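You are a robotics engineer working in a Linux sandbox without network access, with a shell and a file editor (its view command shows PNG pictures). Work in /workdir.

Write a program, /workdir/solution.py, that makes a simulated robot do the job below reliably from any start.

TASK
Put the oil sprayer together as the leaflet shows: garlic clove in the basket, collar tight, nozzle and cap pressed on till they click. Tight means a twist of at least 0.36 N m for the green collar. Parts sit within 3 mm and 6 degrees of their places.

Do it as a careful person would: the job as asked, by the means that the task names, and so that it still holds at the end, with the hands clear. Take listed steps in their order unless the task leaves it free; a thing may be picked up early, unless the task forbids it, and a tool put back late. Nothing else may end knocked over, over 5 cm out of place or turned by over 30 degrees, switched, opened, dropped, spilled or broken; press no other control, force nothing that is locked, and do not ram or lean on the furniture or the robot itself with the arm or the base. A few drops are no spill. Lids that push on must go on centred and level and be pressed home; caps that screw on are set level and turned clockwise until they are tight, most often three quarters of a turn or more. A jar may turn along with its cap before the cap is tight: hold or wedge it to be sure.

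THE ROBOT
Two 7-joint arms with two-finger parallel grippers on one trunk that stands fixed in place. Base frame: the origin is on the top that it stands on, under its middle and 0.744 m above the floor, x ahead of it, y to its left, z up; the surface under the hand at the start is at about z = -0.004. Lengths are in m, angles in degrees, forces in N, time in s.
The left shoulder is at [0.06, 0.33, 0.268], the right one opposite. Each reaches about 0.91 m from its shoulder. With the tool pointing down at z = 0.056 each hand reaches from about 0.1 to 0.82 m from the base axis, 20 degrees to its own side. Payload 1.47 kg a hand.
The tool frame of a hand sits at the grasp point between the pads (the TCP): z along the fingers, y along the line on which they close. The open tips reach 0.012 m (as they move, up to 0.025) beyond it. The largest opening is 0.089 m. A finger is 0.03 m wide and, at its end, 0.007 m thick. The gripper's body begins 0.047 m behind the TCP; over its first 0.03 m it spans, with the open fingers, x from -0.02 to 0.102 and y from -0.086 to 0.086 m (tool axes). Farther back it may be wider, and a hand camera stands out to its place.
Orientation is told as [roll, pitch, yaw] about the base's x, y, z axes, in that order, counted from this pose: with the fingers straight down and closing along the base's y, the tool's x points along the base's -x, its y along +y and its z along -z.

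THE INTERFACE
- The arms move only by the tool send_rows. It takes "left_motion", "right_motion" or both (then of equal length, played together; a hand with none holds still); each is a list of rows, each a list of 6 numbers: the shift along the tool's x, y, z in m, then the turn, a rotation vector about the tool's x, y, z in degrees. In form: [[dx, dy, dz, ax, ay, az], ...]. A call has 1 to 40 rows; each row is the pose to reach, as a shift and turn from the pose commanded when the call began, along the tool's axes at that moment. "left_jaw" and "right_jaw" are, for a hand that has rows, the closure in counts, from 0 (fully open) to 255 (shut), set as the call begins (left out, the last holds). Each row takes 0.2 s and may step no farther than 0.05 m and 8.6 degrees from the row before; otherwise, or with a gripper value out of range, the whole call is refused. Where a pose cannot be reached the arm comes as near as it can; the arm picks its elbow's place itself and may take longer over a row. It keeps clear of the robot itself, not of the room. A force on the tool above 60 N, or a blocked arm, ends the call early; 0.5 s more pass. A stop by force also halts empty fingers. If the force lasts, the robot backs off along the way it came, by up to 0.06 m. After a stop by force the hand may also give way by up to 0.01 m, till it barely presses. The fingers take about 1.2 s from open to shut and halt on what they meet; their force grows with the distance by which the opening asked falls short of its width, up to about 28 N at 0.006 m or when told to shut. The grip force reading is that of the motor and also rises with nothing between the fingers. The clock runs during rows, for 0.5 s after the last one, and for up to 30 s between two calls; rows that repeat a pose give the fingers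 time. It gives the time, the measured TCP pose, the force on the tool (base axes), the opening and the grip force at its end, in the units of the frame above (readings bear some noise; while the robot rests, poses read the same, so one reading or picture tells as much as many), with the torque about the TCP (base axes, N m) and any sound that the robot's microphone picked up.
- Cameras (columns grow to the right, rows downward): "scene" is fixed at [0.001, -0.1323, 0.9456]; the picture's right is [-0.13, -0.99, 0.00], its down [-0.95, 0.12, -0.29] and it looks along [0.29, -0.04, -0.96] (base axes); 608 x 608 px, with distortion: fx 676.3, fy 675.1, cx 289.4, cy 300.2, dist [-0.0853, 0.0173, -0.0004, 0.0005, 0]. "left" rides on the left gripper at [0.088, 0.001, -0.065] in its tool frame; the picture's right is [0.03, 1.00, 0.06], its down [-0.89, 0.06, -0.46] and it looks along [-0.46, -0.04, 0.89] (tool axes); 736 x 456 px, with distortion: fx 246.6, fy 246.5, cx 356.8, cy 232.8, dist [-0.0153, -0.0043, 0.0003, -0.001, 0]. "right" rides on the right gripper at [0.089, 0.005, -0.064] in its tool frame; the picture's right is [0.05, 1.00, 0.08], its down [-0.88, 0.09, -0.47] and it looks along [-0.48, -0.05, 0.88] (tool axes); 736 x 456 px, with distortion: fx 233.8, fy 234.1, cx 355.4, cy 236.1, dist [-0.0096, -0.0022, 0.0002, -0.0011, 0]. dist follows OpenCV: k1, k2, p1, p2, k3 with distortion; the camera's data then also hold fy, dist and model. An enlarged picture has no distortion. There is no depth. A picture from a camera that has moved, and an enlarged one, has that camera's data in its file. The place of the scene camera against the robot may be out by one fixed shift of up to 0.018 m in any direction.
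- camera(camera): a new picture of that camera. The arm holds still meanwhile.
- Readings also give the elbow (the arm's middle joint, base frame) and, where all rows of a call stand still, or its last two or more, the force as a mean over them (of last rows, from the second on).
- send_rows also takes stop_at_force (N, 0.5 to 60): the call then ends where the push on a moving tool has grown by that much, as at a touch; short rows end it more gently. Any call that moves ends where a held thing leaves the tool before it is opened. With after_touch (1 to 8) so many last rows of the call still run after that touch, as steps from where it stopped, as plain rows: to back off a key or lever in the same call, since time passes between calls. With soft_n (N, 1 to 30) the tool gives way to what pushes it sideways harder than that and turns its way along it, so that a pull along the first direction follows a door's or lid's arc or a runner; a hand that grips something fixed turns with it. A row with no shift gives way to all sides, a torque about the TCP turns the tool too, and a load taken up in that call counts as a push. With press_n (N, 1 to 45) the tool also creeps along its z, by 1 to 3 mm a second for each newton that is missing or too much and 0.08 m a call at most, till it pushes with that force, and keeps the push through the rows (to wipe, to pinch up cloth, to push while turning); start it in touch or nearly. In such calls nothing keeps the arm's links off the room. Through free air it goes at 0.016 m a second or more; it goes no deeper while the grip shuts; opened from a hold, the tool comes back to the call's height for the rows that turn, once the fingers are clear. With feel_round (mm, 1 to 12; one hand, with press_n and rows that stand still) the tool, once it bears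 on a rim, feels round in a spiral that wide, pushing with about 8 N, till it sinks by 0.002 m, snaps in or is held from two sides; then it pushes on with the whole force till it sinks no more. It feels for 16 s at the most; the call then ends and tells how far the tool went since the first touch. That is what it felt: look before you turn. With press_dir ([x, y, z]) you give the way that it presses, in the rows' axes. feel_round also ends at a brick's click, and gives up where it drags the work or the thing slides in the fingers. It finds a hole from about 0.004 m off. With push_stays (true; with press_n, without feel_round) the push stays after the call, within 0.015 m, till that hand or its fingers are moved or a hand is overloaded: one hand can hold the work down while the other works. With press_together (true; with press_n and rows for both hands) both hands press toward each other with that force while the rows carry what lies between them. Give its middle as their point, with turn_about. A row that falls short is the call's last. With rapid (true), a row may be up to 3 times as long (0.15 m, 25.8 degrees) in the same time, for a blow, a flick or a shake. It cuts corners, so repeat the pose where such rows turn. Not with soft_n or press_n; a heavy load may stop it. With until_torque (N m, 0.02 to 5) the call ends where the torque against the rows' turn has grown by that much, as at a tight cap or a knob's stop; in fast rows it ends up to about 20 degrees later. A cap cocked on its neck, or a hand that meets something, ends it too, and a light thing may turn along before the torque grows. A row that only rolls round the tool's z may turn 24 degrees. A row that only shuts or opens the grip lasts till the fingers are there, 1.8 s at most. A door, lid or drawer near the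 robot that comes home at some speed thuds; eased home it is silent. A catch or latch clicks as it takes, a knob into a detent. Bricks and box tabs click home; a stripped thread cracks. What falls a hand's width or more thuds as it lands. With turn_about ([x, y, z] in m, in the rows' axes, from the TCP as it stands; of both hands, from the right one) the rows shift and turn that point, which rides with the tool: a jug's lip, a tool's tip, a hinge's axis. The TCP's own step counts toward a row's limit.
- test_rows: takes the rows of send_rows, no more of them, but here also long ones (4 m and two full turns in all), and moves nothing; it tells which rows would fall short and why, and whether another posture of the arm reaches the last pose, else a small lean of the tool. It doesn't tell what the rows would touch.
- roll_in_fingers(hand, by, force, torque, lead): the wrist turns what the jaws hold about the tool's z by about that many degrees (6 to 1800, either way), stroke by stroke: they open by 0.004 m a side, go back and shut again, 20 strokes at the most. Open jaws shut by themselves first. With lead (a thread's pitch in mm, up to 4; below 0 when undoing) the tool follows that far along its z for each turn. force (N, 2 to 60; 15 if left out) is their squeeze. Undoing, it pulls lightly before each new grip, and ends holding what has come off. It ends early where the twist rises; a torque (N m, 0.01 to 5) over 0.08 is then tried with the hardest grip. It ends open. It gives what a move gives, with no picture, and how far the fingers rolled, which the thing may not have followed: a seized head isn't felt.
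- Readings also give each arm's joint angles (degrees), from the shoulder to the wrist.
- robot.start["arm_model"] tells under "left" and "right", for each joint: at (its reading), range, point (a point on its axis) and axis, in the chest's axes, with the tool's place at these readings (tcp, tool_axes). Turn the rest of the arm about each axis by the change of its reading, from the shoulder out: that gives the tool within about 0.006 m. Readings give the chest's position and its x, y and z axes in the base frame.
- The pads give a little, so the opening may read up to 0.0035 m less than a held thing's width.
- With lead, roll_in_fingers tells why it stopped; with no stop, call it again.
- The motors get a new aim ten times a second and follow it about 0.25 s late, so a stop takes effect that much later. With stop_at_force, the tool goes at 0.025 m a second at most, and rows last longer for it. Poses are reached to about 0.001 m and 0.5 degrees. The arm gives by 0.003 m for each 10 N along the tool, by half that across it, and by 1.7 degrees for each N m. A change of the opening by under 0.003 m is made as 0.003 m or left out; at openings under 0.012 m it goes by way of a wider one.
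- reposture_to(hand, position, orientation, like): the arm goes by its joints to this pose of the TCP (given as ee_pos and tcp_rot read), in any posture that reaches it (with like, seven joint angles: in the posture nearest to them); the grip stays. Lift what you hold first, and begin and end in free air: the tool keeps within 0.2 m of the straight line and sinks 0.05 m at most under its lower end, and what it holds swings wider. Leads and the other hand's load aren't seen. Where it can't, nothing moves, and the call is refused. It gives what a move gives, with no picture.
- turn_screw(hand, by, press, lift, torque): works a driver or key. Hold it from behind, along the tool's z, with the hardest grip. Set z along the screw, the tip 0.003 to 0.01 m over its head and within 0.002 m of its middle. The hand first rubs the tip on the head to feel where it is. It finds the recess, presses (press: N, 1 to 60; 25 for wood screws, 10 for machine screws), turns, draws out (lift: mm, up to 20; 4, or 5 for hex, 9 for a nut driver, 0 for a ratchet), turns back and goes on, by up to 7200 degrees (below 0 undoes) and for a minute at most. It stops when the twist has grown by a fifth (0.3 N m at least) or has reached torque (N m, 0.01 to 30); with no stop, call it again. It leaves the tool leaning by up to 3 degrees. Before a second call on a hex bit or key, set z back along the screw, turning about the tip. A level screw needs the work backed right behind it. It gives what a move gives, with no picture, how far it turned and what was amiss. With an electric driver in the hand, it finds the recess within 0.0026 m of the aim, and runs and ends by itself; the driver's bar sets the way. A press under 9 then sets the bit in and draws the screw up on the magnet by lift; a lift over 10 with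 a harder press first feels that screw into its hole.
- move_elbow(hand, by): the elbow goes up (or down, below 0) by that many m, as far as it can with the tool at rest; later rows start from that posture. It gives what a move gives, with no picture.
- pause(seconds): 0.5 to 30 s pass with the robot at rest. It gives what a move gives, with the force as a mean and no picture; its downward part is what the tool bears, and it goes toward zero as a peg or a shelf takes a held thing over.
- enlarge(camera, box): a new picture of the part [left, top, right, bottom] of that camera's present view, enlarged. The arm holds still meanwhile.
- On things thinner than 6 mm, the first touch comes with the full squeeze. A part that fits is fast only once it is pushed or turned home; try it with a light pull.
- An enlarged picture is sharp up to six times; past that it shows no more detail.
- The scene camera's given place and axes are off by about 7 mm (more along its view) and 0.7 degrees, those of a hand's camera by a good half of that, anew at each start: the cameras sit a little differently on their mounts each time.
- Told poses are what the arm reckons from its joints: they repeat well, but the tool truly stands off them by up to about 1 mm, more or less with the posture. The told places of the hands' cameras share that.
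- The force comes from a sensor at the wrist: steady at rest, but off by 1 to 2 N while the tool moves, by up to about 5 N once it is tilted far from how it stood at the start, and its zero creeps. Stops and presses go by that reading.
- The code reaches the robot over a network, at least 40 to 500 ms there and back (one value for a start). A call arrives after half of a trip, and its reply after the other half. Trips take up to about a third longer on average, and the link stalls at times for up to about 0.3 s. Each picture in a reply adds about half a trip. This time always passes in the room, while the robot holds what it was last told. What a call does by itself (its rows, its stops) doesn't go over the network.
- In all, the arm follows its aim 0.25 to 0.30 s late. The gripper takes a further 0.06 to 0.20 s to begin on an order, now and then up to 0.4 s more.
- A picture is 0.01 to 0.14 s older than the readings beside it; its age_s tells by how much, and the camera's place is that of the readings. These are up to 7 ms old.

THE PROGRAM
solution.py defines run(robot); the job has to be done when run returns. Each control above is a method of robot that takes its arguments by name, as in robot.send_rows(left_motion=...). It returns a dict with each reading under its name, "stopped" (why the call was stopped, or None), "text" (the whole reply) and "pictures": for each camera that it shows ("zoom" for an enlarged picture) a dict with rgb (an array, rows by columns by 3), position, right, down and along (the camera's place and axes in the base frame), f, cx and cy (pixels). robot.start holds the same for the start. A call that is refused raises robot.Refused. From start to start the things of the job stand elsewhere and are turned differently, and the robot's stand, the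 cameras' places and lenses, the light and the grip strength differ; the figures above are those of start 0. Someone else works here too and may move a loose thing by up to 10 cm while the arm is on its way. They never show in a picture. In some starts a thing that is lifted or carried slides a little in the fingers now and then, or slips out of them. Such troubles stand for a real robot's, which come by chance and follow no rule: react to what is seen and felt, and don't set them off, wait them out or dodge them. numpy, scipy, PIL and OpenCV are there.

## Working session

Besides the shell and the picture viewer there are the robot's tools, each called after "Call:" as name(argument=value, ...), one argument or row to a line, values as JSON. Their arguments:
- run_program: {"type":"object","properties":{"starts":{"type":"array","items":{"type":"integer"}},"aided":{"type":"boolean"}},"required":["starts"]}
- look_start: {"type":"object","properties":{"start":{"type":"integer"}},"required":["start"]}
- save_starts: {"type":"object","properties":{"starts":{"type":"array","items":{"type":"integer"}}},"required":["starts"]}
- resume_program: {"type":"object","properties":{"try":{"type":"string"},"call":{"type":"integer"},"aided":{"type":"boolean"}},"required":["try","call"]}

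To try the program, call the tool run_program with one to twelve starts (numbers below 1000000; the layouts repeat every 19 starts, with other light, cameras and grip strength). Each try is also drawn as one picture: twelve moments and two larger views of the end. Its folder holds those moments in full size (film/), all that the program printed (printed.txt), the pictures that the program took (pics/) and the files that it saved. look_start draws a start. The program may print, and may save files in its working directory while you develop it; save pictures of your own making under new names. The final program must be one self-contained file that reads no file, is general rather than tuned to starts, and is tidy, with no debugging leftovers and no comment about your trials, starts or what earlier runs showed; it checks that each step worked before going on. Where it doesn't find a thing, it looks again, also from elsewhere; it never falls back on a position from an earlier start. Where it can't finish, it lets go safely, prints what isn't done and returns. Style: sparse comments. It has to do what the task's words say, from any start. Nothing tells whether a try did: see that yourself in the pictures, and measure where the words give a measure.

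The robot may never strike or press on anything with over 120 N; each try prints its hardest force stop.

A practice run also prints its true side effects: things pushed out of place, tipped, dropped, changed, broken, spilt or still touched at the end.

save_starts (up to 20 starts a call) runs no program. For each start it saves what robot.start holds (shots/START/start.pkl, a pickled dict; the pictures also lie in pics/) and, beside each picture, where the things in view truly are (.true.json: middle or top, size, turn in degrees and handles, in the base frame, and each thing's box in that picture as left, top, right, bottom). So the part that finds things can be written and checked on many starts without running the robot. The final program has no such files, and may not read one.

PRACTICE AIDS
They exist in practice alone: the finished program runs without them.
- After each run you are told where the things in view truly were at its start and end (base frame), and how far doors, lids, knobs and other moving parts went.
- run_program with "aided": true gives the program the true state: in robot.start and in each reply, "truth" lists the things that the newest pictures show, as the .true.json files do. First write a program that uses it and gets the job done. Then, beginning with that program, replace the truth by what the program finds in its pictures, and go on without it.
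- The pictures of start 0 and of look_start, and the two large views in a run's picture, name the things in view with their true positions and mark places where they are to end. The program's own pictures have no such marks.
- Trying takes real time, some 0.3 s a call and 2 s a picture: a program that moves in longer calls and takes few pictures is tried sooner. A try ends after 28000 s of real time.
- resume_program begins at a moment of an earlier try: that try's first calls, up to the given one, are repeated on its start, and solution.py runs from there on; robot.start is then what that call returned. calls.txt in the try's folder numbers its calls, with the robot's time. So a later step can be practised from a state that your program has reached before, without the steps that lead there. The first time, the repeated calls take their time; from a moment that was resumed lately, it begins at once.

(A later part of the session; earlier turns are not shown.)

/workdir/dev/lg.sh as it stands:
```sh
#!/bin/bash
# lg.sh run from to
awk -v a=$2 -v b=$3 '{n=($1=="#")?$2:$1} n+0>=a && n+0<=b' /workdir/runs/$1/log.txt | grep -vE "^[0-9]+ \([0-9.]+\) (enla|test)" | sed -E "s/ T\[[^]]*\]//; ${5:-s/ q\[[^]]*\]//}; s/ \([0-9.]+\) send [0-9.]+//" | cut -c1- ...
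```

Call:
run_program(
  starts=[51,52,54,55,56,57,59,61,62,63],
  aided=true,
)

```text
start 51: the program ran to its end; ended at 686 s after 291 calls; force stops 0; side effects: spray seal was dropped, not set down; picture: runs/029_start51/film.png
truly, at the start (base frame, m): garlic oil bottle middle [0.21, -0.275, 0.052], turned 2.0 degrees; infuser basket middle [0.372, -0.152, 0.047], turned 156.0 degrees; peeled garlic clove middle [0.303, -0.41, -0.001], turned 133.0 degrees; blue seal middle [0.213, -0.133, -0.003], turned -64.0 degrees; white pump middle [0.232, -0.371, 0.028], turned 8.0 degrees; green collar middle [0.351, -0.333, 0.008], turned -100.0 degrees; green nozzle middle [0.209, -0.438, 0.0], turned 78.0 degrees; steel cap middle [0.295, -0.487, 0.012], turned -55.0 degrees; pasta press leaflet middle [0.523, 0.125, 0.119], turned -92.0 degrees; threaded spindle middle [0.365, -0.04, 0.049], turned 78.0 degrees; spindle holder middle [0.365, -0.04, 0.007], turned -102.0 degrees; red hand grip middle [0.338, 0.054, -0.001], turned -114.0 degrees; black thumb nut middle [0.26, -0.008, 0.0], turned 80.0 degrees; bronze press head middle [0.226, 0.053, 0.006], turned 88.0 degrees; pump holder middle [0.293, -0.191, 0.003], turned -92.0 degrees; bronze washer middle [0.223, -0.05, -0.006], turned -97.0 degrees
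truly, at the end (base frame, m): garlic oil bottle middle [0.21, -0.275, 0.052], turned 2.0 degrees; infuser basket middle [0.372, -0.152, 0.047], turned 156.0 degrees; peeled garlic clove middle [0.303, -0.41, -0.001], turned 133.0 degrees; blue seal middle [0.232, -0.122, -0.003], turned -23.0 degrees; white pump middle [0.156, -0.322, 0.01], turned 35.0 degrees; green collar middle [0.362, -0.271, 0.008], turned -102.0 degrees; green nozzle middle [0.209, -0.438, 0.0], turned 78.0 degrees; steel cap middle [0.295, -0.487, 0.012], turned -55.0 degrees; oil sprayer leaflet middle [0.507, -0.341, 0.119], turned -91.0 degrees; gas ring leaflet middle [0.484, -0.764, 0.119], turned -92.0 degrees; white piston middle [0.171, 0.388, 0.006], turned -65.0 degrees; fettuccine die middle [0.161, 0.314, -0.001], turned -53.0 degrees; pasta press stand middle [0.282, 0.202, 0.031], turned -103.0 degrees; pump holder middle [0.293, -0.191, 0.003], turned -92.0 degrees

start 52: the program ran to its end; ended at 1678 s after 854 calls; force stops 0; side effects: none; picture: runs/029_start52/film.png
truly, at the start (base frame, m): garlic oil bottle middle [0.245, -0.177, 0.057], turned -150.0 degrees; infuser basket middle [0.388, -0.252, 0.052], turned -16.0 degrees; peeled garlic clove middle [0.356, -0.473, 0.004], turned 178.0 degrees; blue seal middle [0.385, -0.315, 0.003], turned -56.0 degrees; white pump middle [0.234, -0.073, 0.033], turned -39.0 degrees; green collar middle [0.286, -0.352, 0.013], turned -94.0 degrees; green nozzle middle [0.226, -0.367, 0.006], turned -156.0 degrees; steel cap middle [0.202, -0.444, 0.017], turned -106.0 degrees; threaded spindle middle [0.373, 0.003, 0.052], turned 103.0 degrees; oil sprayer leaflet middle [0.526, -0.3, 0.129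], turned -96.0 degrees; gas ring leaflet middle [0.47, -0.773, 0.129], turned -91.0 degrees; black thumb nut middle [0.297, -0.017, 0.006], turned 108.0 degrees; spindle holder middle [0.373, 0.003, 0.012], turned -77.0 degrees; pump holder middle [0.336, -0.144, 0.008], turned -97.0 degrees; bronze washer middle [0.245, 0.013, -0.001], turned -95.0 degrees; bronze press head middle [0.287, 0.084, 0.011], turned 92.0 degrees
truly, at the end (base frame, m): garlic oil bottle middle [0.245, -0.177, 0.057], turned -150.0 degrees; infuser basket middle [0.388, -0.252, 0.052], turned -16.0 degrees; peeled garlic clove middle [0.356, -0.473, 0.004], turned 178.0 degrees; blue seal middle [0.385, -0.315, 0.003], turned -56.0 degrees; white pump middle [0.259, -0.539, 0.033], turned -124.0 degrees; green collar middle [0.179, -0.601, 0.024], turned 47.0 degrees; green nozzle middle [0.357, -0.346, 0.005], turned 66.0 degrees; steel cap middle [0.202, -0.444, 0.017], turned -106.0 degrees; gas ring leaflet middle [0.47, -0.773, 0.129], turned -91.0 degrees; white piston middle [0.286, 0.449, 0.012], turned -150.0 degrees; fettuccine die middle [0.319, 0.345, 0.005], turned -96.0 degrees; oil sprayer leaflet middle [0.527, -0.3, 0.13], turned -96.0 degrees; pasta press stand middle [0.326, 0.223, 0.039], turned -91.0 degrees

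start 54: the program did not end by itself; ended at 21595 s after 24233 calls; force stops 0; side effects: spray nozzle is still touched; picture: runs/029_start54/film.png
truly, at the start (base frame, m): garlic oil bottle middle [0.271, -0.215, 0.059], turned -105.0 degrees; infuser basket middle [0.263, -0.125, 0.054], turned 88.0 degrees; peeled garlic clove middle [0.453, -0.258, 0.006], turned -60.0 degrees; blue seal middle [0.323, -0.328, 0.005], turned -111.0 degrees; white pump middle [0.434, -0.143, 0.035], turned 71.0 degrees; green collar middle [0.303, -0.419, 0.015], turned -102.0 degrees; green nozzle middle [0.332, -0.487, 0.008], turned -164.0 degrees; steel cap middle [0.383, -0.463, 0.019], turned 88.0 degrees; threaded spindle middle [0.398, -0.048, 0.059], turned 89.0 degrees; pasta press leaflet middle [0.566, 0.128, 0.132], turned -94.0 degrees; spindle holder middle [0.398, -0.048, 0.015], turned -91.0 degrees; red hand grip middle [0.401, 0.045, 0.006], turned -106.0 degrees; black thumb nut middle [0.33, -0.014, 0.008], turned 92.0 degrees; pump holder middle [0.363, -0.176, 0.028], turned -66.0 degrees; bronze press head middle [0.292, 0.044, 0.014], turned 89.0 degrees; oil sprayer leaflet middle [0.577, -0.315, 0.132], turned -92.0 degrees
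truly, at the end (base frame, m): garlic oil bottle middle [0.324, -0.185, 0.059], turned -102.0 degrees; infuser basket middle [0.263, -0.125, 0.054], turned 88.0 degrees; peeled garlic clove middle [0.453, -0.258, 0.006], turned -60.0 degrees; blue seal middle [0.323, -0.328, 0.005], turned -111.0 degrees; white pump middle [0.434, -0.143, 0.035], turned 71.0 degrees; green collar middle [0.319, -0.6, 0.015], turned 88.0 degrees; green nozzle middle [0.238, -0.48, 0.268], turned 163.0 degrees; steel cap middle [0.405, -0.472, 0.019], turned 92.0 degrees; white piston middle [0.324, 0.429, 0.015], turned -126.0 degrees; fettuccine die middle [0.306, 0.334, 0.008], turned -133.0 degrees; pump holder middle [0.365, -0.175, 0.028], turned -67.0 degrees; pasta press stand middle [0.332, 0.173, 0.037], turned -91.0 degrees; oil sprayer leaflet middle [0.577, -0.315, 0.132], turned -92.0 degrees
Trouble: the right hand fell short of its goal.

start 55: the program ran to its end; ended at 456 s after 174 calls; force stops 0; side effects: spray nozzle was dropped, not set down; picture: runs/029_start55/film.png
truly, at the start (base frame, m): garlic oil bottle middle [0.281, -0.15, 0.057], turned 48.0 degrees; infuser basket middle [0.255, -0.35, 0.051], turned 94.0 degrees; peeled garlic clove middle [0.383, -0.366, 0.005], turned 13.0 degrees; blue seal middle [0.444, -0.136, 0.003], turned 179.0 degrees; white pump middle [0.452, -0.343, 0.033], turned 32.0 degrees; green collar middle [0.359, -0.46, 0.014], turned -172.0 degrees; green nozzle middle [0.269, -0.273, 0.006], turned 59.0 degrees; steel cap middle [0.309, -0.415, 0.017], turned -115.0 degrees; threaded spindle middle [0.412, -0.018, 0.053], turned 68.0 degrees; spindle holder middle [0.412, -0.018, 0.013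], turned -112.0 degrees; pasta press leaflet middle [0.575, 0.166, 0.131], turned -88.0 degrees; red hand grip middle [0.404, 0.081, 0.005], turned -117.0 degrees; black thumb nut middle [0.341, 0.004, 0.006], turned 60.0 degrees; gas ring leaflet middle [0.603, -0.723, 0.131], turned -88.0 degrees; pump holder middle [0.367, -0.176, 0.009], turned -91.0 degrees; bronze washer middle [0.291, -0.051, 0.0], turned -43.0 degrees
truly, at the end (base frame, m): garlic oil bottle middle [0.201, -0.1, 0.057], turned 84.0 degrees; infuser basket middle [0.255, -0.35, 0.051], turned 94.0 degrees; peeled garlic clove middle [0.383, -0.366, 0.005], turned 13.0 degrees; blue seal middle [0.444, -0.136, 0.003], turned 179.0 degrees; white pump middle [0.452, -0.343, 0.033], turned 32.0 degrees; green collar middle [0.359, -0.46, 0.014], turned -172.0 degrees; green nozzle middle [0.228, -0.207, 0.006], turned -175.0 degrees; steel cap middle [0.239, -0.409, 0.017], turned -114.0 degrees; fettuccine die middle [0.315, 0.36, 0.005], turned -128.0 degrees; white piston middle [0.222, 0.405, 0.013], turned -64.0 degrees; gas ring leaflet middle [0.603, -0.723, 0.131], turned -88.0 degrees; pasta press stand middle [0.37, 0.199, 0.038], turned -89.0 degrees; oil sprayer leaflet middle [0.597, -0.272, 0.131], turned -88.0 degrees; pasta press leaflet middle [0.575, 0.166, 0.131], turned -88.0 degrees

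start 56: the program ran to its end; ended at 919 s after 328 calls; force stops 0; side effects: spray cap was dropped, not set down; picture: runs/029_start56/film.png
truly, at the start (base frame, m): garlic oil bottle middle [0.404, -0.522, 0.057], turned -87.0 degrees; infuser basket middle [0.452, -0.314, 0.052], turned -39.0 degrees; peeled garlic clove middle [0.499, -0.41, 0.005], turned 120.0 degrees; blue seal middle [0.463, -0.151, 0.004], turned 73.0 degrees; white pump middle [0.475, -0.223, 0.034], turned 97.0 degrees; green collar middle [0.27, -0.485, 0.014], turned 130.0 degrees; green nozzle middle [0.317, -0.429, 0.007], turned 77.0 degrees; steel cap middle [0.271, -0.346, 0.018], turned -90.0 degrees; threaded spindle middle [0.43, -0.053, 0.053], turned 109.0 degrees; spindle holder middle [0.43, -0.053, 0.013], turned -71.0 degrees; black thumb nut middle [0.324, -0.013, 0.007], turned 73.0 degrees; red hand grip middle [0.401, 0.057, 0.006], turned -62.0 degrees; bronze press head middle [0.287, 0.04, 0.012], turned 96.0 degrees; pasta press leaflet middle [0.569, 0.158, 0.123], turned -84.0 degrees; bronze washer middle [0.287, -0.058, 0.001], turned -74.0 degrees; pump holder middle [0.378, -0.18, 0.009], turned -71.0 degrees
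truly, at the end (base frame, m): garlic oil bottle middle [0.404, -0.522, 0.057], turned -87.0 degrees; infuser basket middle [0.452, -0.314, 0.052], turned -39.0 degrees; peeled garlic clove middle [0.499, -0.41, 0.005], turned 120.0 degrees; blue seal middle [0.443, -0.135, 0.004], turned 103.0 degrees; white pump middle [0.454, -0.24, 0.016], turned 120.0 degrees; green collar middle [0.27, -0.485, 0.014], turned 130.0 degrees; green nozzle middle [0.317, -0.429, 0.007], turned 77.0 degrees; steel cap middle [0.257, -0.346, 0.018], turned -84.0 degrees; white piston middle [0.234, 0.396, 0.013], turned -44.0 degrees; fettuccine die middle [0.282, 0.335, 0.006], turned -43.0 degrees; pasta press stand middle [0.333, 0.162, 0.042], turned -46.0 degrees; oil sprayer leaflet middle [0.619, -0.289, 0.123], turned -84.0 degrees; gas ring leaflet middle [0.648, -0.742, 0.123], turned -75.0 degrees

start 57: the program ran to its end; ended at 834 s after 324 calls; force stops 0; side effects: spray pump was dropped, not set down; picture: runs/029_start57/film.png
truly, at the start (base frame, m): garlic oil bottle middle [0.246, -0.009, 0.055], turned 112.0 degrees; infuser basket middle [0.225, -0.135, 0.049], turned 9.0 degrees; peeled garlic clove middle [0.364, -0.38, 0.003], turned -146.0 degrees; blue seal middle [0.25, -0.31, 0.001], turned -92.0 degrees; white pump middle [0.308, -0.199, 0.031], turned -4.0 degrees; green collar middle [0.332, -0.261, 0.012], turned 171.0 degrees; green nozzle middle [0.44, 0.006, 0.004], turned 148.0 degrees; steel cap middle [0.2, -0.405, 0.015], turned -159.0 degrees; threaded spindle middle [0.403, 0.063, 0.054], turned 116.0 degrees; spindle holder middle [0.403, 0.063, 0.011], turned -64.0 degrees; pasta press leaflet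 middle [0.569, 0.204, 0.12], turned -89.0 degrees; pump holder middle [0.372, -0.103, 0.007], turned -113.0 degrees; black thumb nut middle [0.326, 0.05, 0.005], turned 100.0 degrees; oil sprayer leaflet middle [0.54, -0.242, 0.12], turned -95.0 degrees; red hand grip middle [0.378, 0.15, 0.003], turned -95.0 degrees; bronze press head middle [0.269, 0.141, 0.01], turned 96.0 degrees
truly, at the end (base frame, m): garlic oil bottle middle [0.246, -0.009, 0.055], turned 112.0 degrees; infuser basket middle [0.225, -0.135, 0.049], turned 9.0 degrees; peeled garlic clove middle [0.367, -0.385, 0.003], turned -158.0 degrees; blue seal middle [0.37, -0.35, 0.001], turned -79.0 degrees; white pump middle [0.31, -0.22, 0.013], turned -94.0 degrees; green collar middle [0.333, -0.261, 0.012], turned 171.0 degrees; green nozzle middle [0.343, -0.017, 0.004], turned 155.0 degrees; steel cap middle [0.2, -0.405, 0.015], turned -159.0 degrees; gas ring leaflet middle [0.48, -0.672, 0.12], turned -96.0 degrees; fettuccine die middle [0.288, 0.433, 0.003], turned -101.0 degrees; pasta press stand middle [0.337, 0.285, 0.037], turned -95.0 degrees; white piston middle [0.32, 0.551, 0.011], turned -72.0 degrees; oil sprayer leaflet middle [0.54, -0.242, 0.12], turned -95.0 degrees; pasta press leaflet middle [0.569, 0.204, 0.12], turned -89.0 degrees

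start 59: the program ran to its end; ended at 1661 s after 752 calls; force stops 0; side effects: none; picture: runs/029_start59/film.png
truly, at the start (base frame, m): garlic oil bottle middle [0.274, -0.29, 0.054], turned -97.0 degrees; infuser basket middle [0.425, -0.178, 0.049], turned 86.0 degrees; peeled garlic clove middle [0.336, -0.257, 0.004], turned 153.0 degrees; blue seal middle [0.289, -0.107, 0.002], turned -108.0 degrees; white pump middle [0.427, -0.4, 0.031], turned 11.0 degrees; green collar middle [0.428, -0.307, 0.013], turned 107.0 degrees; green nozzle middle [0.287, -0.176, 0.005], turned -38.0 degrees; steel cap middle [0.31, -0.344, 0.016], turned -18.0 degrees; threaded spindle middle [0.382, -0.022, 0.057], turned 110.0 degrees; spindle holder middle [0.382, -0.022, 0.013], turned -70.0 degrees; pasta press leaflet middle [0.567, 0.179, 0.121], turned -87.0 degrees; oil sprayer leaflet middle [0.577, -0.236, 0.121], turned -83.0 degrees; red hand grip middle [0.386, 0.097, 0.004], turned -128.0 degrees; black thumb nut middle [0.316, -0.044, 0.006], turned 69.0 degrees; pump holder middle [0.366, -0.155, 0.008], turned -87.0 degrees; gas ring leaflet middle [0.608, -0.71, 0.121], turned -87.0 degrees
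truly, at the end (base frame, m): garlic oil bottle middle [0.309, -0.284, 0.054], turned -96.0 degrees; infuser basket middle [0.425, -0.178, 0.049], turned 86.0 degrees; peeled garlic clove middle [0.336, -0.257, 0.004], turned 153.0 degrees; blue seal middle [0.178, -0.096, 0.002], turned -162.0 degrees; white pump middle [0.427, -0.4, 0.031], turned 11.0 degrees; green collar middle [0.428, -0.307, 0.013], turned 107.0 degrees; green nozzle middle [0.245, -0.146, 0.005], turned -39.0 degrees; steel cap middle [0.31, -0.344, 0.016], turned -18.0 degrees; white piston middle [0.283, 0.432, 0.013], turned -107.0 degrees; fettuccine die middle [0.224, 0.328, 0.005], turned -86.0 degrees; pasta press stand middle [0.309, 0.212, 0.036], turned -87.0 degrees; gas ring leaflet middle [0.608, -0.71, 0.121], turned -87.0 degrees; pasta press leaflet middle [0.567, 0.179, 0.121], turned -87.0 degrees; oil sprayer leaflet middle [0.577, -0.236, 0.121], turned -83.0 degrees

start 61: the program ran to its end; ended at 1784 s after 815 calls; force stops 0; side effects: none; picture: runs/029_start61/film.png
truly, at the start (base frame, m): garlic oil bottle middle [0.213, -0.194, 0.06], turned 109.0 degrees; infuser basket middle [0.409, -0.057, 0.054], turned 155.0 degrees; peeled garlic clove middle [0.27, -0.069, 0.007], turned 5.0 degrees; blue seal middle [0.317, -0.396, 0.005], turned -129.0 degrees; white pump middle [0.397, -0.185, 0.036], turned 45.0 degrees; green collar middle [0.188, -0.261, 0.016], turned 32.0 degrees; green nozzle middle [0.319, -0.317, 0.008], turned -168.0 degrees; steel cap middle [0.334, -0.245, 0.02], turned 94.0 degrees; oil sprayer leaflet middle [0.55, -0.194, 0.136], turned -95.0 degrees; pump holder middle [0.345, -0.052, 0.011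], turned -95.0 degrees; threaded spindle middle [0.396, 0.109, 0.058], turned 98.0 degrees; spindle holder middle [0.396, 0.109, 0.015], turned -82.0 degrees; black thumb nut middle [0.327, 0.091, 0.009], turned 102.0 degrees; gas ring leaflet middle [0.497, -0.639, 0.136], turned -92.0 degrees; bronze washer middle [0.274, 0.085, 0.002], turned -111.0 degrees; bronze press head middle [0.315, 0.181, 0.014], turned 59.0 degrees
truly, at the end (base frame, m): garlic oil bottle middle [0.213, -0.194, 0.06], turned 109.0 degrees; infuser basket middle [0.36, -0.301, 0.018], turned -76.0 degrees; peeled garlic clove middle [0.27, -0.069, 0.007], turned 5.0 degrees; blue seal middle [0.317, -0.396, 0.005], turned -129.0 degrees; white pump middle [0.397, -0.185, 0.036], turned 45.0 degrees; green collar middle [0.178, -0.259, 0.016], turned 37.0 degrees; green nozzle middle [0.264, -0.233, 0.008], turned -139.0 degrees; steel cap middle [0.253, -0.374, 0.021], turned 99.0 degrees; gas ring leaflet middle [0.497, -0.639, 0.136], turned -92.0 degrees; pasta press stand middle [0.335, 0.32, 0.04], turned -95.0 degrees; fettuccine die middle [0.262, 0.436, 0.008], turned -124.0 degrees; white piston middle [0.314, 0.548, 0.013], turned -63.0 degrees; pasta press leaflet middle [0.586, 0.254, 0.136], turned -95.0 degrees; bronze press head middle [0.315, 0.181, 0.014], turned 59.0 degrees; red hand grip middle [0.409, 0.199, 0.006], turned -118.0 degrees; threaded spindle middle [0.396, 0.109, 0.058], turned 98.0 degrees

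start 62: the program ran to its end; ended at 1453 s after 717 calls; force stops 0; side effects: none; picture: runs/029_start62/film.png
truly, at the start (base frame, m): garlic oil bottle middle [0.216, -0.291, 0.056], turned -94.0 degrees; infuser basket middle [0.332, -0.26, 0.05], turned -130.0 degrees; peeled garlic clove middle [0.409, -0.164, 0.002], turned 38.0 degrees; blue seal middle [0.229, -0.142, 0.0], turned -98.0 degrees; white pump middle [0.412, -0.35, 0.031], turned -139.0 degrees; green collar middle [0.237, -0.4, 0.011], turned 127.0 degrees; green nozzle middle [0.26, -0.483, 0.003], turned -104.0 degrees; steel cap middle [0.318, -0.355, 0.015], turned -8.0 degrees; threaded spindle middle [0.33, 0.01, 0.047], turned 101.0 degrees; spindle holder middle [0.33, 0.01, 0.009], turned -79.0 degrees; gas ring leaflet middle [0.596, -0.685, 0.133], turned -84.0 degrees; black thumb nut middle [0.267, 0.01, 0.003], turned 96.0 degrees; pump holder middle [0.333, -0.132, 0.006], turned -91.0 degrees; bronze washer middle [0.235, -0.045, -0.003], turned -58.0 degrees; red hand grip middle [0.313, 0.095, 0.002], turned -84.0 degrees; bronze press head middle [0.223, 0.086, 0.008], turned 96.0 degrees
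truly, at the end (base frame, m): garlic oil bottle middle [0.253, -0.286, 0.056], turned -89.0 degrees; infuser basket middle [0.332, -0.26, 0.05], turned -130.0 degrees; peeled garlic clove middle [0.409, -0.164, 0.002], turned 38.0 degrees; blue seal middle [0.229, -0.142, 0.0], turned -98.0 degrees; white pump middle [0.412, -0.35, 0.031], turned -139.0 degrees; green collar middle [0.32, -0.6, 0.011], turned 117.0 degrees; green nozzle middle [0.449, -0.588, 0.003], turned -148.0 degrees; steel cap middle [0.22, -0.54, 0.016], turned -139.0 degrees; white piston middle [0.245, 0.386, 0.01], turned -140.0 degrees; gas ring leaflet middle [0.596, -0.685, 0.133], turned -84.0 degrees; pasta press stand middle [0.3, 0.242, 0.036], turned -81.0 degrees; pasta press leaflet middle [0.506, 0.2, 0.133], turned -84.0 degrees; fettuccine die middle [0.16, 0.385, 0.003], turned -98.0 degrees; oil sprayer leaflet middle [0.552, -0.247, 0.133], turned -84.0 degrees

start 63: the program ran to its end; ended at 1238 s after 512 calls; force stops 0; side effects: none; picture: runs/029_start63/film.png
truly, at the start (base frame, m): garlic oil bottle middle [0.206, -0.14, 0.05], turned 159.0 degrees; infuser basket middle [0.395, -0.058, 0.045], turned -47.0 degrees; peeled garlic clove middle [0.287, -0.217, -0.001], turned 54.0 degrees; blue seal middle [0.242, 0.0, -0.003], turned -109.0 degrees; white pump middle [0.229, -0.251, 0.027], turned -98.0 degrees; green collar middle [0.314, -0.381, 0.007], turned 97.0 degrees; green nozzle middle [0.35, -0.319, 0.0], turned -61.0 degrees; steel cap middle [0.2, -0.341, 0.011], turned 99.0 degrees; oil sprayer leaflet middle [0.528, -0.237, 0.13], turned -95.0 degrees; threaded spindle middle [0.39, 0.034, 0.043], turned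 65.0 degrees; pump holder middle [0.324, -0.093, 0.003], turned -95.0 degrees; spindle holder middle [0.39, 0.034, 0.006], turned -115.0 degrees; gas ring leaflet middle [0.46, -0.706, 0.13], turned -98.0 degrees; black thumb nut middle [0.318, 0.073, 0.0], turned 79.0 degrees; red hand grip middle [0.372, 0.146, -0.002], turned -80.0 degrees; pasta press leaflet middle [0.568, 0.211, 0.13], turned -95.0 degrees
truly, at the end (base frame, m):
```

```bash
cd /workdir; for d in runs/029_*; do echo "== $d"; grep -E " x |TROUBLE|Trace|Error|END" $d/notes.txt | cut -d' ' -f1,3- | cut -c1-130 | sed 's/TROUBLE the //' | paste -sd';'; done
```

```text
== runs/029_start51
108 pump is out of reach;145 pump is out of reach;180 pump is out of reach;215 pump is out of reach;252 pump is out of reach;287 pump is out of reach;291 END bottle t0 basket t0 seal t0 pump t73 collar t0 nozzle t0 cap t0
== runs/029_start52
223 collar does not stand up;349 collar does not stand up;479 collar does not stand up;600 collar does not stand up;729 collar does not stand up;851 collar does not stand up;854 END bottle t0 basket t0 seal t0 pump t0 collar t90 nozzle t90 cap t0
== runs/029_start54
154 right hand fell short of its goal
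== runs/029_start55
46 x the cap is no longer where it was;174 END bottle t0 basket t0 seal t0 pump t0 collar t0 nozzle t0 cap t0
== runs/029_start56
116 fingers met something beside the pump;159 fingers met something beside the pump;200 fingers met something beside the pump;241 fingers met something beside the pump;284 fingers met something beside the pump;325 fingers met something beside the pump;328 END bottle t0 basket t0 seal t0 pump t73 collar t0 nozzle t0 cap t0
== runs/029_start57
34 x the nozzle is no longer where it was;107 fingers met something beside the pump;151 fingers met something beside the pump;193 fingers met something beside the pump;235 fingers met something beside the pump;279 fingers met something beside the pump;321 fingers met something beside the pump;324 END bottle t0 basket t0 seal t0 pump t74 collar t0 nozzle t0 cap t0
== runs/029_start59
36 x the nozzle is no longer where it was;190 seal does not stand up;317 seal does not stand up;437 seal does not stand up;558 seal does not stand up;681 seal does not stand up;747 part slipped out of the fingers;752 END bottle t0 basket t0 seal t180 pump t0 collar t0 nozzle t0 cap t0
== runs/029_start61
190 basket does not stand up;314 basket does not stand up;443 basket does not stand up;563 basket does not stand up;690 basket does not stand up;812 basket does not stand up;815 END bottle t0 basket t88 seal t0 pump t0 collar t0 nozzle t90 cap t90
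== runs/029_start62
179 right hand fell short of its goal;229 part slipped out of the fingers;349 cap does not stand up;471 cap does not stand up;589 cap does not stand up;714 cap does not stand up;717 END bottle t0 basket t0 seal t0 pump t0 collar t0 nozzle t0 cap t90
== runs/029_start63
118 right hand fell short of its goal;182 fingers missed the seal;256 part slipped out of the fingers;299 fingers missed the seal;345 part slipped out of the fingers;465 seal does not stand up;508 part slipped out of the fingers;512 END bottle t0 basket t0 seal t0 pump t0 collar t178 nozzle t0 cap t0
```

```bash
cd /workdir && ls && wc -l src/*.py dev/*.py && dev/lg.sh 029_start54 150 175 220
```

```text
dev
pics
runs
shots
solution.py
src
start0
   319 src/a_motion.py
   165 src/b_view.py
   228 src/c_part.py
   219 src/d_scene.py
   167 src/e_plan.py
   497 src/f_job.py
   276 dev/a_motion_old.py
   164 dev/aided1.py
    10 dev/build.py
    59 dev/data.py
     6 dev/ed.py
    27 dev/layouts.py
    22 dev/leftreach.py
   149 dev/lib0.py
    14 dev/mont.py
    18 dev/ortho.py
     7 dev/res.py
    12 dev/starts.py
    11 dev/t1.py
    24 dev/tri.py
    78 dev/wrap.py
    19 dev/x_drop.py
     6 dev/x_head.py
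    31 dev/x_resume.py
  2528 total
150 r [250.7 -486.0 289.6] [0.0 -20.1 95.9] F[-0.4 0.0 -0.5] g16.4   nozzle 249 -476 267 y16.0 t86
151 r [217.9 -479.1 288.7] [0.2 68.9 176.2] F[-0.2 -0.1 0.3] g16.4   nozzle 240 -480 278 y154.0 t3
152 r [217.5 -479.0 287.7] [0.3 68.8 176.2] F[-0.3 0.0 0.3] g16.4  {'right hand out of reach, approached as far as the arm can': "row 1 (row 1: the arm would meet the robot's body; short by 0.029 m and 0.0 degrees)"} noz
153 r [217.5 -479.0 287.8] [0.3 68.8 176.2] F[-0.4 0.1 0.3] g16.4  {'right hand out of reach, approached as far as the arm can': "row 1 (row 1: the arm would meet the robot's body; short by 0.035 m and 0.0 degrees)"} noz
154 r [217.5 -479.0 287.8] [0.3 68.8 176.2] F[-0.3 0.0 0.3] g16.4  {'right hand out of reach, approached as far as the arm can': "row 1 (row 1: the arm would meet the robot's body; short by 0.035 m and 0.0 degrees)"} noz
# 154 TROUBLE the right hand fell short of its goal
# 154 carry 0.01583 [217.6 -478.4 22.2] h-4 p69 s0
155 r [218.1 -478.5 307.8] [0.3 68.8 176.3] F[-0.3 -0.2 -0.2] g16.4   nozzle 240 -480 297 y154.0 t3
156 r [217.4 -478.7 307.7] [0.3 68.8 176.2] F[-0.2 0.0 0.1] g16.4   nozzle 239 -480 297 y154.0 t3
157 r [217.6 -478.5 288.5] [0.2 68.8 176.2] F[-0.1 -0.2 0.1] g16.4  {'right hand out of reach, approached as far as the arm can': "row 1 (row 1: the arm would meet the robot's body; short by 0.014 m and 0.0 degrees)"} no
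158 r [217.6 -478.5 288.6] [0.3 68.8 176.2] F[0.1 0.0 0.0] g16.4  {'right hand out of reach, approached as far as the arm can': "row 1 (row 1: the arm would meet the robot's body; short by 0.031 m and 0.0 degrees)"} nozz
159 r [217.6 -478.5 288.6] [0.3 68.8 176.2] F[-0.1 -0.2 0.2] g16.4  {'right hand out of reach, approached as far as the arm can': "row 1 (row 1: the arm would meet the robot's body; short by 0.031 m and 0.0 degrees)"} no
160 r [217.8 -478.3 278.5] [0.3 68.8 176.2] F[0.0 -0.2 -0.1] g16.4  {'right hand out of reach, approached as far as the arm can': "row 3 (row 3: the arm would meet the robot's body; short by 0.005 m and 0.0 degrees)"} no
161 r [217.8 -478.4 278.7] [0.3 68.8 176.3] F[-0.1 -0.2 -0.1] g16.4  {'right hand out of reach, approached as far as the arm can': "row 1 (row 1: the arm would meet the robot's body; short by 0.005 m and 0.0 degrees)"} n
162 r [217.8 -478.4 278.6] [0.3 68.8 176.3] F[-0.1 0.0 0.0] g16.4  {'right hand out of reach, approached as far as the arm can': "row 1 (row 1: the arm would meet the robot's body; short by 0.005 m and 0.0 degrees)"} noz
163 r [217.8 -478.4 278.6] [0.3 68.8 176.2] F[-0.3 -0.1 0.0] g16.4  {'right hand out of reach, approached as far as the arm can': "row 1 (row 1: the arm would meet the robot's body; short by 0.005 m and 0.0 degrees)"} no
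164 r [217.8 -478.4 278.6] [0.3 68.8 176.2] F[-0.1 -0.1 0.0] g16.4  {'right hand out of reach, approached as far as the arm can': "row 1 (row 1: the arm would meet the robot's body; short by 0.005 m and 0.0 degrees)"} no
165 r [217.8 -478.4 278.6] [0.3 68.8 176.3] F[-0.5 -0.3 0.0] g16.4  {'right hand out of reach, approached as far as the arm can': "row 1 (row 1: the arm would meet the robot's body; short by 0.005 m and 0.0 degrees)"} no
166 r [217.8 -478.4 278.6] [0.3 68.8 176.2] F[-0.2 -0.4 -0.2] g16.4  {'right hand out of reach, approached as far as the arm can': "row 1 (row 1: the arm would meet the robot's body; short by 0.005 m and 0.0 degrees)"} n
167 r [217.8 -478.4 278.6] [0.3 68.8 176.3] F[-0.2 -0.1 -0.1] g16.4  {'right hand out of reach, approached as far as the arm can': "row 1 (row 1: the arm would meet the robot's body; short by 0.005 m and 0.0 degrees)"} n
168 r [217.8 -478.4 278.6] [0.3 68.8 176.2] F[-0.3 -0.2 0.0] g16.4  {'right hand out of reach, approached as far as the arm can': "row 1 (row 1: the arm would meet the robot's body; short by 0.005 m and 0.0 degrees)"} no
169 r [217.8 -478.4 278.6] [0.3 68.8 176.2] F[-0.3 -0.1 0.0] g16.4  {'right hand out of reach, approached as far as the arm can': "row 1 (row 1: the arm would meet the robot's body; short by 0.005 m and 0.0 degrees)"} no
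170 r [217.8 -478.4 278.6] [0.3 68.8 176.3] F[-0.4 -0.2 0.0] g16.4  {'right hand out of reach, approached as far as the arm can': "row 1 (row 1: the arm would meet the robot's body; short by 0.005 m and 0.0 degrees)"} no
171 r [217.8 -478.4 278.6] [0.3 68.8 176.3] F[-0.1 -0.2 -0.2] g16.4  {'right hand out of reach, approached as far as the arm can': "row 1 (row 1: the arm would meet the robot's body; short by 0.005 m and 0.0 degrees)"} n
172 r [217.8 -478.4 278.6] [0.3 68.8 176.3] F[-0.2 0.1 -0.1] g16.4  {'right hand out of reach, approached as far as the arm can': "row 1 (row 1: the arm would meet the robot's body; short by 0.005 m and 0.0 degrees)"} no
173 r [217.8 -478.4 278.6] [0.3 68.8 176.2] F[-0.1 -0.1 0.0] g16.4  {'right hand out of reach, approached as far as the arm can': "row 1 (row 1: the arm would meet the robot's body; short by 0.005 m and 0.0 degrees)"} no
174 r [217.8 -478.4 278.6] [0.3 68.8 176.3] F[-0.1 -0.1 0.0] g16.4  {'right hand out of reach, approached as far as the arm can': "row 1 (row 1: the arm would meet the robot's body; short by 0.005 m and 0.0 degrees)"} no
175 r [217.8 -478.4 278.6] [0.3 68.8 176.3] F[-0.3 -0.1 0.0] g16.4  {'right hand out of reach, approached as far as the arm can': "row 1 (row 1: the arm would meet the robot's body; short by 0.005 m and 0.0 degrees)"} no
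```

```bash
cd /workdir && cat src/a_motion.py
```

```text
"""Assembles the oil sprayer: basket, clove, seal, pump, collar, nozzle and cap go onto the bottle.

The right hand finds the parts with its camera and fits them; the left hand holds the bottle
while the collar is screwed tight. Lengths are in m and angles in degrees unless noted.
"""
from collections import namedtuple
from contextlib import suppress
from itertools import cycle, islice

import cv2
import numpy as np
from scipy import ndimage
from scipy.spatial import cKDTree
from scipy.spatial.transform import Rotation

UP = np.array([0.0, 0.0, 1.0])
DOWN = np.diag([-1.0, 1.0, -1.0])
FULL_GAP = 0.0889
TRAVEL_Z = 0.23


class Failed(Exception):
    """A step did not work."""


class Lost(Failed):
    """The held part has left the fingers."""


def first(items):
    return items[0]


def wrap(angle):
    return (angle + 180) % 360 - 180


def unit(v):
    return v / np.maximum(np.linalg.norm(v, axis=-1, keepdims=True), 1e-12)


def bearing(v):
    return np.degrees(np.arctan2(v[1], v[0]))


def turn(axis, angle):
    return Rotation.from_euler(axis, angle, degrees=True).as_matrix()


def toward(heading):
    return turn("z", heading)[:, 0]


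def attitude(heading, pitch=0):
    """Tool axes with the camera's side toward heading; pitch swings the fingers to that side."""
    return turn("z", heading + 180) @ DOWN @ turn("y", pitch)


def angles_of(axes):
    return wrap(bearing(axes[:, 1]) + 90), np.degrees(np.arctan2(axes[2, 0], -axes[2, 2]))


def tip_reach(gap):
    """How far the fingertips stand beyond the TCP; they swing on a parallelogram."""
    return np.sqrt(0.055 ** 2 - (0.035465 - (FULL_GAP - gap) / 2) ** 2) - 0.030039


def hand_boxes(gap):
    """The hand as boxes in tool axes: x from, x to, |y| from, |y| to, and z at their front."""
    half, tip = gap / 2, tip_reach(gap)
    return np.array([[-0.015, 0.015, half, half + 0.007, tip],
                     [-0.015, 0.015, half, half + 0.014, tip - 0.008],
                     [-0.012, 0.012, 0, half + 0.030, tip - 0.038],
                     [-0.012, 0.012, 0, max(0.058, half + 0.042), -0.032],
                     [-0.021, 0.021, 0, 0.052, -0.045],
                     [-0.055, 0.000, 0, 0.025, -0.077],
                     [-0.032, 0.032, 0, 0.048, -0.077],
                     [0.000, 0.113, 0, 0.020, -0.058]])


def hand_depth(axes, gap):
    """How far the hand reaches below its TCP."""
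    boxes = hand_boxes(gap)
    return -np.min(boxes[:, :2] * axes[2, 0] + boxes[:, 4:] * axes[2, 2])


def hand_clearance(cloud, position, axes, gap):
    """Least distance from the points to the hand and wrist; below zero if some lie inside."""
    x, y, z = ((cloud - position) @ axes).T
    near = (np.abs(x - 0.03) < 0.11) & (np.abs(y) < 0.11) & (z < 0.05) & (z > -0.28)
    x, y, z, boxes = x[near, None], np.abs(y[near, None]), z[near, None], hand_boxes(gap)
    dx = np.maximum(np.maximum(boxes[:, 0] - x, x - boxes[:, 1]), 0)
    dy = np.maximum(np.maximum(boxes[:, 2] - y, y - boxes[:, 3]), 0)
    distance = np.sqrt((dx ** 2 + dy ** 2 + np.maximum(z - boxes[:, 4], 0) ** 2).min(1))
    return distance.min(initial=0.025) - 1e-4 * np.sum(distance == 0)


def fill_in(rows):
    """The rows, with more between those that lie too far apart."""
    filled = [np.zeros(6)]
    for row in rows:
        shift, twist = np.linalg.norm((row - filled[-1]).reshape(2, 3), axis=1)
        filled.extend(np.linspace(filled[-1], row, int(max(shift / 0.048, twist / 8.5)) + 2)[1:])
    return filled[1:]


class Chain:
    """Kinematics of one arm, used to choose among its postures."""

    def __init__(self, model, chest):
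        self.axis = unit(np.array(model["axis"], float))
        self.point = np.array(model["point"]) + chest
        self.tcp = np.array(model["tcp"]) + chest
        self.tool = np.array(model["tool_axes"]).T
        self.at = np.array(model["at"])
        self.low, self.high = np.array(model["range"], float).T

    def forward(self, q):
        turns = Rotation.from_rotvec(self.axis * np.radians(q - self.at)[:, None]).as_matrix()
        rot, shift, points, axes = np.eye(3), np.zeros(3), [], []
        for joint, point, axis in zip(turns, self.point, self.axis):
            points.append(rot @ point + shift)
            axes.append(rot @ axis)
            shift = shift + rot @ (point - joint @ point)
            rot = rot @ joint
        return rot @ self.tcp + shift, rot @ self.tool, np.array(points), np.array(axes)

    def solve(self, position, axes, seed, fixed):
        """Joint angles with one joint kept as seeded, and their least margin to the limits."""
        q = np.array(seed, float)
        for _ in range(80):
            at, tool, points, joint_axes = self.forward(q)
            error = np.r_[position - at, 0.2 * Rotation.from_matrix(axes @ tool.T).as_rotvec()]
            if np.linalg.norm(error) < 3e-4:
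                q[::2] = wrap(q[::2])
                return q, np.minimum(q - self.low, self.high - q).min()
            jac = np.vstack([np.cross(joint_axes, at - points).T, 0.2 * joint_axes.T])
            jac[:, fixed] = 0
            step = jac.T @ np.linalg.solve(jac @ jac.T + 1e-5 * np.eye(6), error)
            q += np.degrees(step * min(1, 0.2 / np.abs(step).max()))
        return q, -99.0


class Link:
    """Calls the robot and keeps its latest readings and the sounds heard."""

    def __init__(self, robot):
        self.robot = robot
        self.now = robot.start
        self.heard = []

    def call(self, name, **args):
        try:
            reply = getattr(self.robot, name)(**args)
        except self.robot.Refused as refusal:
            raise Failed(f"{name} was refused: {refusal}") from None
        if "right_ee_pos" in reply:
            self.now = reply
        if reply.get("heard"):
            self.heard.append(str(reply["heard"]))
        return reply


class Arm:
    """One arm, moved by poses in the base frame."""

    def __init__(self, link, side):
        start = link.robot.start
        self.link, self.side = link, side
        self.chain = Chain(start["arm_model"][side], np.array(start["chest position"]))
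        self.base = self.chain.point[0] * [1, 1, 0]
        self.held_gap = None
        self.shut = False
        self.zero = np.zeros(3)

    def read(self, name):
        return np.array(self.link.now[f"{self.side}_{name}"], float)

    @property
    def position(self):
        return self.read("ee_pos")

    @property
    def axes(self):
        return turn("xyz", self.read("tcp_rot")) @ DOWN

    @property
    def gap(self):
        return float(self.read("finger_gap"))

    @property
    def force(self):
        return self.read("contact_force") - self.zero

    def tare(self):
        self.zero = self.read("contact_force")

    def row(self, position, axes):
        now = self.axes
        twist = Rotation.from_matrix(now.T @ axes).as_rotvec(degrees=True)
        return np.r_[now.T @ (position - self.position), twist]

    def send(self, rows, gap=None, **options):
        """Plays the rows and tells why they were stopped, if they were."""
        options[f"{self.side}_motion"] = np.asarray(rows, float).tolist()
        if gap is not None:
            self.shut = gap == 0
            options[f"{self.side}_jaw"] = int(np.clip(255 * (1 - gap / FULL_GAP), 0, 255))
        stopped = self.link.call("send_rows", **options)["stopped"] or ""
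        if self.held_gap and ("left the tool" in stopped or self.gap < 0.3 * self.held_gap):
            self.held_gap = None
            raise Lost("the part slipped out of the fingers")
        return "" if "left the tool" in stopped else stopped

    def jaws(self, gap):
        self.held_gap = None
        self.send([np.zeros(6)], gap=gap)

    def move(self, position, axes=None, step=0.035, hold=0, **options):
        axes = self.axes if axes is None else axes
        while True:
            row = self.row(position, axes)
            count = int(np.ceil(max(1, np.linalg.norm(row[:3]) / step, np.linalg.norm(row[3:]) / 8)))
            rows = [row * min(1, (i + 1) / count) for i in range(count + hold)]
            stopped = self.send(rows[:40], **options)
            if stopped or len(rows) <= 40:
                return stopped

    def go(self, position, axes=None, **options):
        """A move through free air that has to arrive."""
        axes = self.axes if axes is None else axes
        for _ in range(3):
            if self.move(position, axes, hold=1, **options):
                raise Failed(f"the {self.side} hand met something on its way")
            miss = self.row(position, axes)
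            if np.linalg.norm(miss[:3]) < 0.004 and np.linalg.norm(miss[3:]) < 2:
                return
        raise Failed(f"the {self.side} hand fell short of its goal")

    def shift(self, by, **options):
        return self.move(self.position + by, **options)

    def reaches(self, *poses):
        rows = [self.row(*pose).tolist() for pose in poses]
        return "fall short" not in self.link.call("test_rows", **{f"{self.side}_motion": rows})["text"]

    def reposture(self, position, axes, like):
        roll_pitch_yaw = Rotation.from_matrix(axes @ DOWN).as_euler("xyz", degrees=True)
        self.link.call("reposture_to", hand=self.side, position=[float(v) for v in position],
                       orientation=roll_pitch_yaw.tolist(), like=[float(v) for v in like])

    def posture(self, position, heading, pitch=0):
        """Joint angles with the elbow up, and their least margin to the limits."""
        az = bearing(position - self.base)
        return self.chain.solve(position, attitude(heading, pitch), [az, -30, 0, 150, 0, 60, wrap(az - heading)], 2)

    def wrist_angle(self, position, heading):
        """Roughly the last joint's angle from the middle of its range."""
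        return wrap(heading - bearing(position - self.base))

    def radius(self, position):
        return np.linalg.norm((position - self.base)[..., :2], axis=-1)

    def suits(self, position, heading, pitch):
        """Whether the pose keeps the hand off the arm's own base, the joints in range and the wrist bent."""
        axes = attitude(heading, pitch)
        if (abs(self.wrist_angle(position, heading)) > 145 or self.radius(position + axes @ [0.112, 0, -0.08]) < 0.105
                or self.radius(position + axes @ [0, 0, -0.1]) < 0.13):
            return False
        q, margin = self.posture(position, heading, pitch)
        return margin > 4 and q[5] > 15 and abs(q[4]) < 100

    def route(self, start, goal, step=0.035, least=1):
        """Points on a way that bends round the arm's own base, each with the share of its main leg done."""
        def outside(point):
            return point + (point - self.base) * [1, 1, 0] * max(0, 0.22 / self.radius(point) - 1)

        def leg(a, b, count=0):
            count = int(np.ceil(max(count, np.linalg.norm(b - a) / step)))
            return [(a + (b - a) * (i + 1) / count, (i + 1) / count) for i in range(count)]

        return ([(at, 0) for at, _ in leg(start, outside(start))]
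                + [(outside(at), share) for at, share in leg(outside(start), outside(goal), least)]
                + [(at, 1) for at, _ in leg(outside(goal), goal)])

    def way(self, start, goal, heading, pitch):
        """Poses from the start to the goal that turn the way that the wrist allows."""
        heading0, pitch0 = angles_of(self.axes)
        sweep = (bearing(goal - self.base) + self.wrist_angle(goal, heading)
                 - bearing(start - self.base) - self.wrist_angle(start, heading0))
        route = self.route(start, goal, 0.02 if self.held_gap else 0.035, 1 + np.hypot(sweep, pitch - pitch0) // 7.8)
        return [(at, attitude(heading0 + sweep * t, pitch0 + (pitch - pitch0) * t)) for at, t in route + route[-1:]]

    def glide(self, position, heading, pitch=0, gap=None):
        poses = self.way(self.position, position, heading, pitch)
        for start in range(0, len(poses), 18):
            chunk = poses[start:start + 18]
            if self.send(fill_in(self.row(*pose) for pose in chunk), gap=gap):
                raise Failed(f"the {self.side} hand met something on its way")
            miss = self.row(*chunk[-1])
            if np.linalg.norm(miss[:3]) > 0.004 or np.linalg.norm(miss[3:]) > 0.75:
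                self.go(*chunk[-1])

    def rise(self, height):
        if self.position[2] < height - 0.002:
            self.move(np.r_[self.position[:2], height], step=0.02 if self.held_gap else 0.03, hold=1)

    def straighten(self):
        """Takes up the plain posture in the open air in front of the arm."""
        spot = self.base + [0.25, -0.22, 0.36]
        self.rise(0.38)
        self.reposture(spot, attitude(-90), self.posture(spot, -90)[0])

    def travel(self, position, heading, pitch=0, gap=None):
        self.rise(min(0.3, position[2]))
        q = self.read("joint angles")
        if not self.held_gap and (abs(q[2]) > 60 or abs(q[4]) > 100 or q[5] < 10):
            self.straighten()
        self.glide(position, heading, pitch, gap)
```

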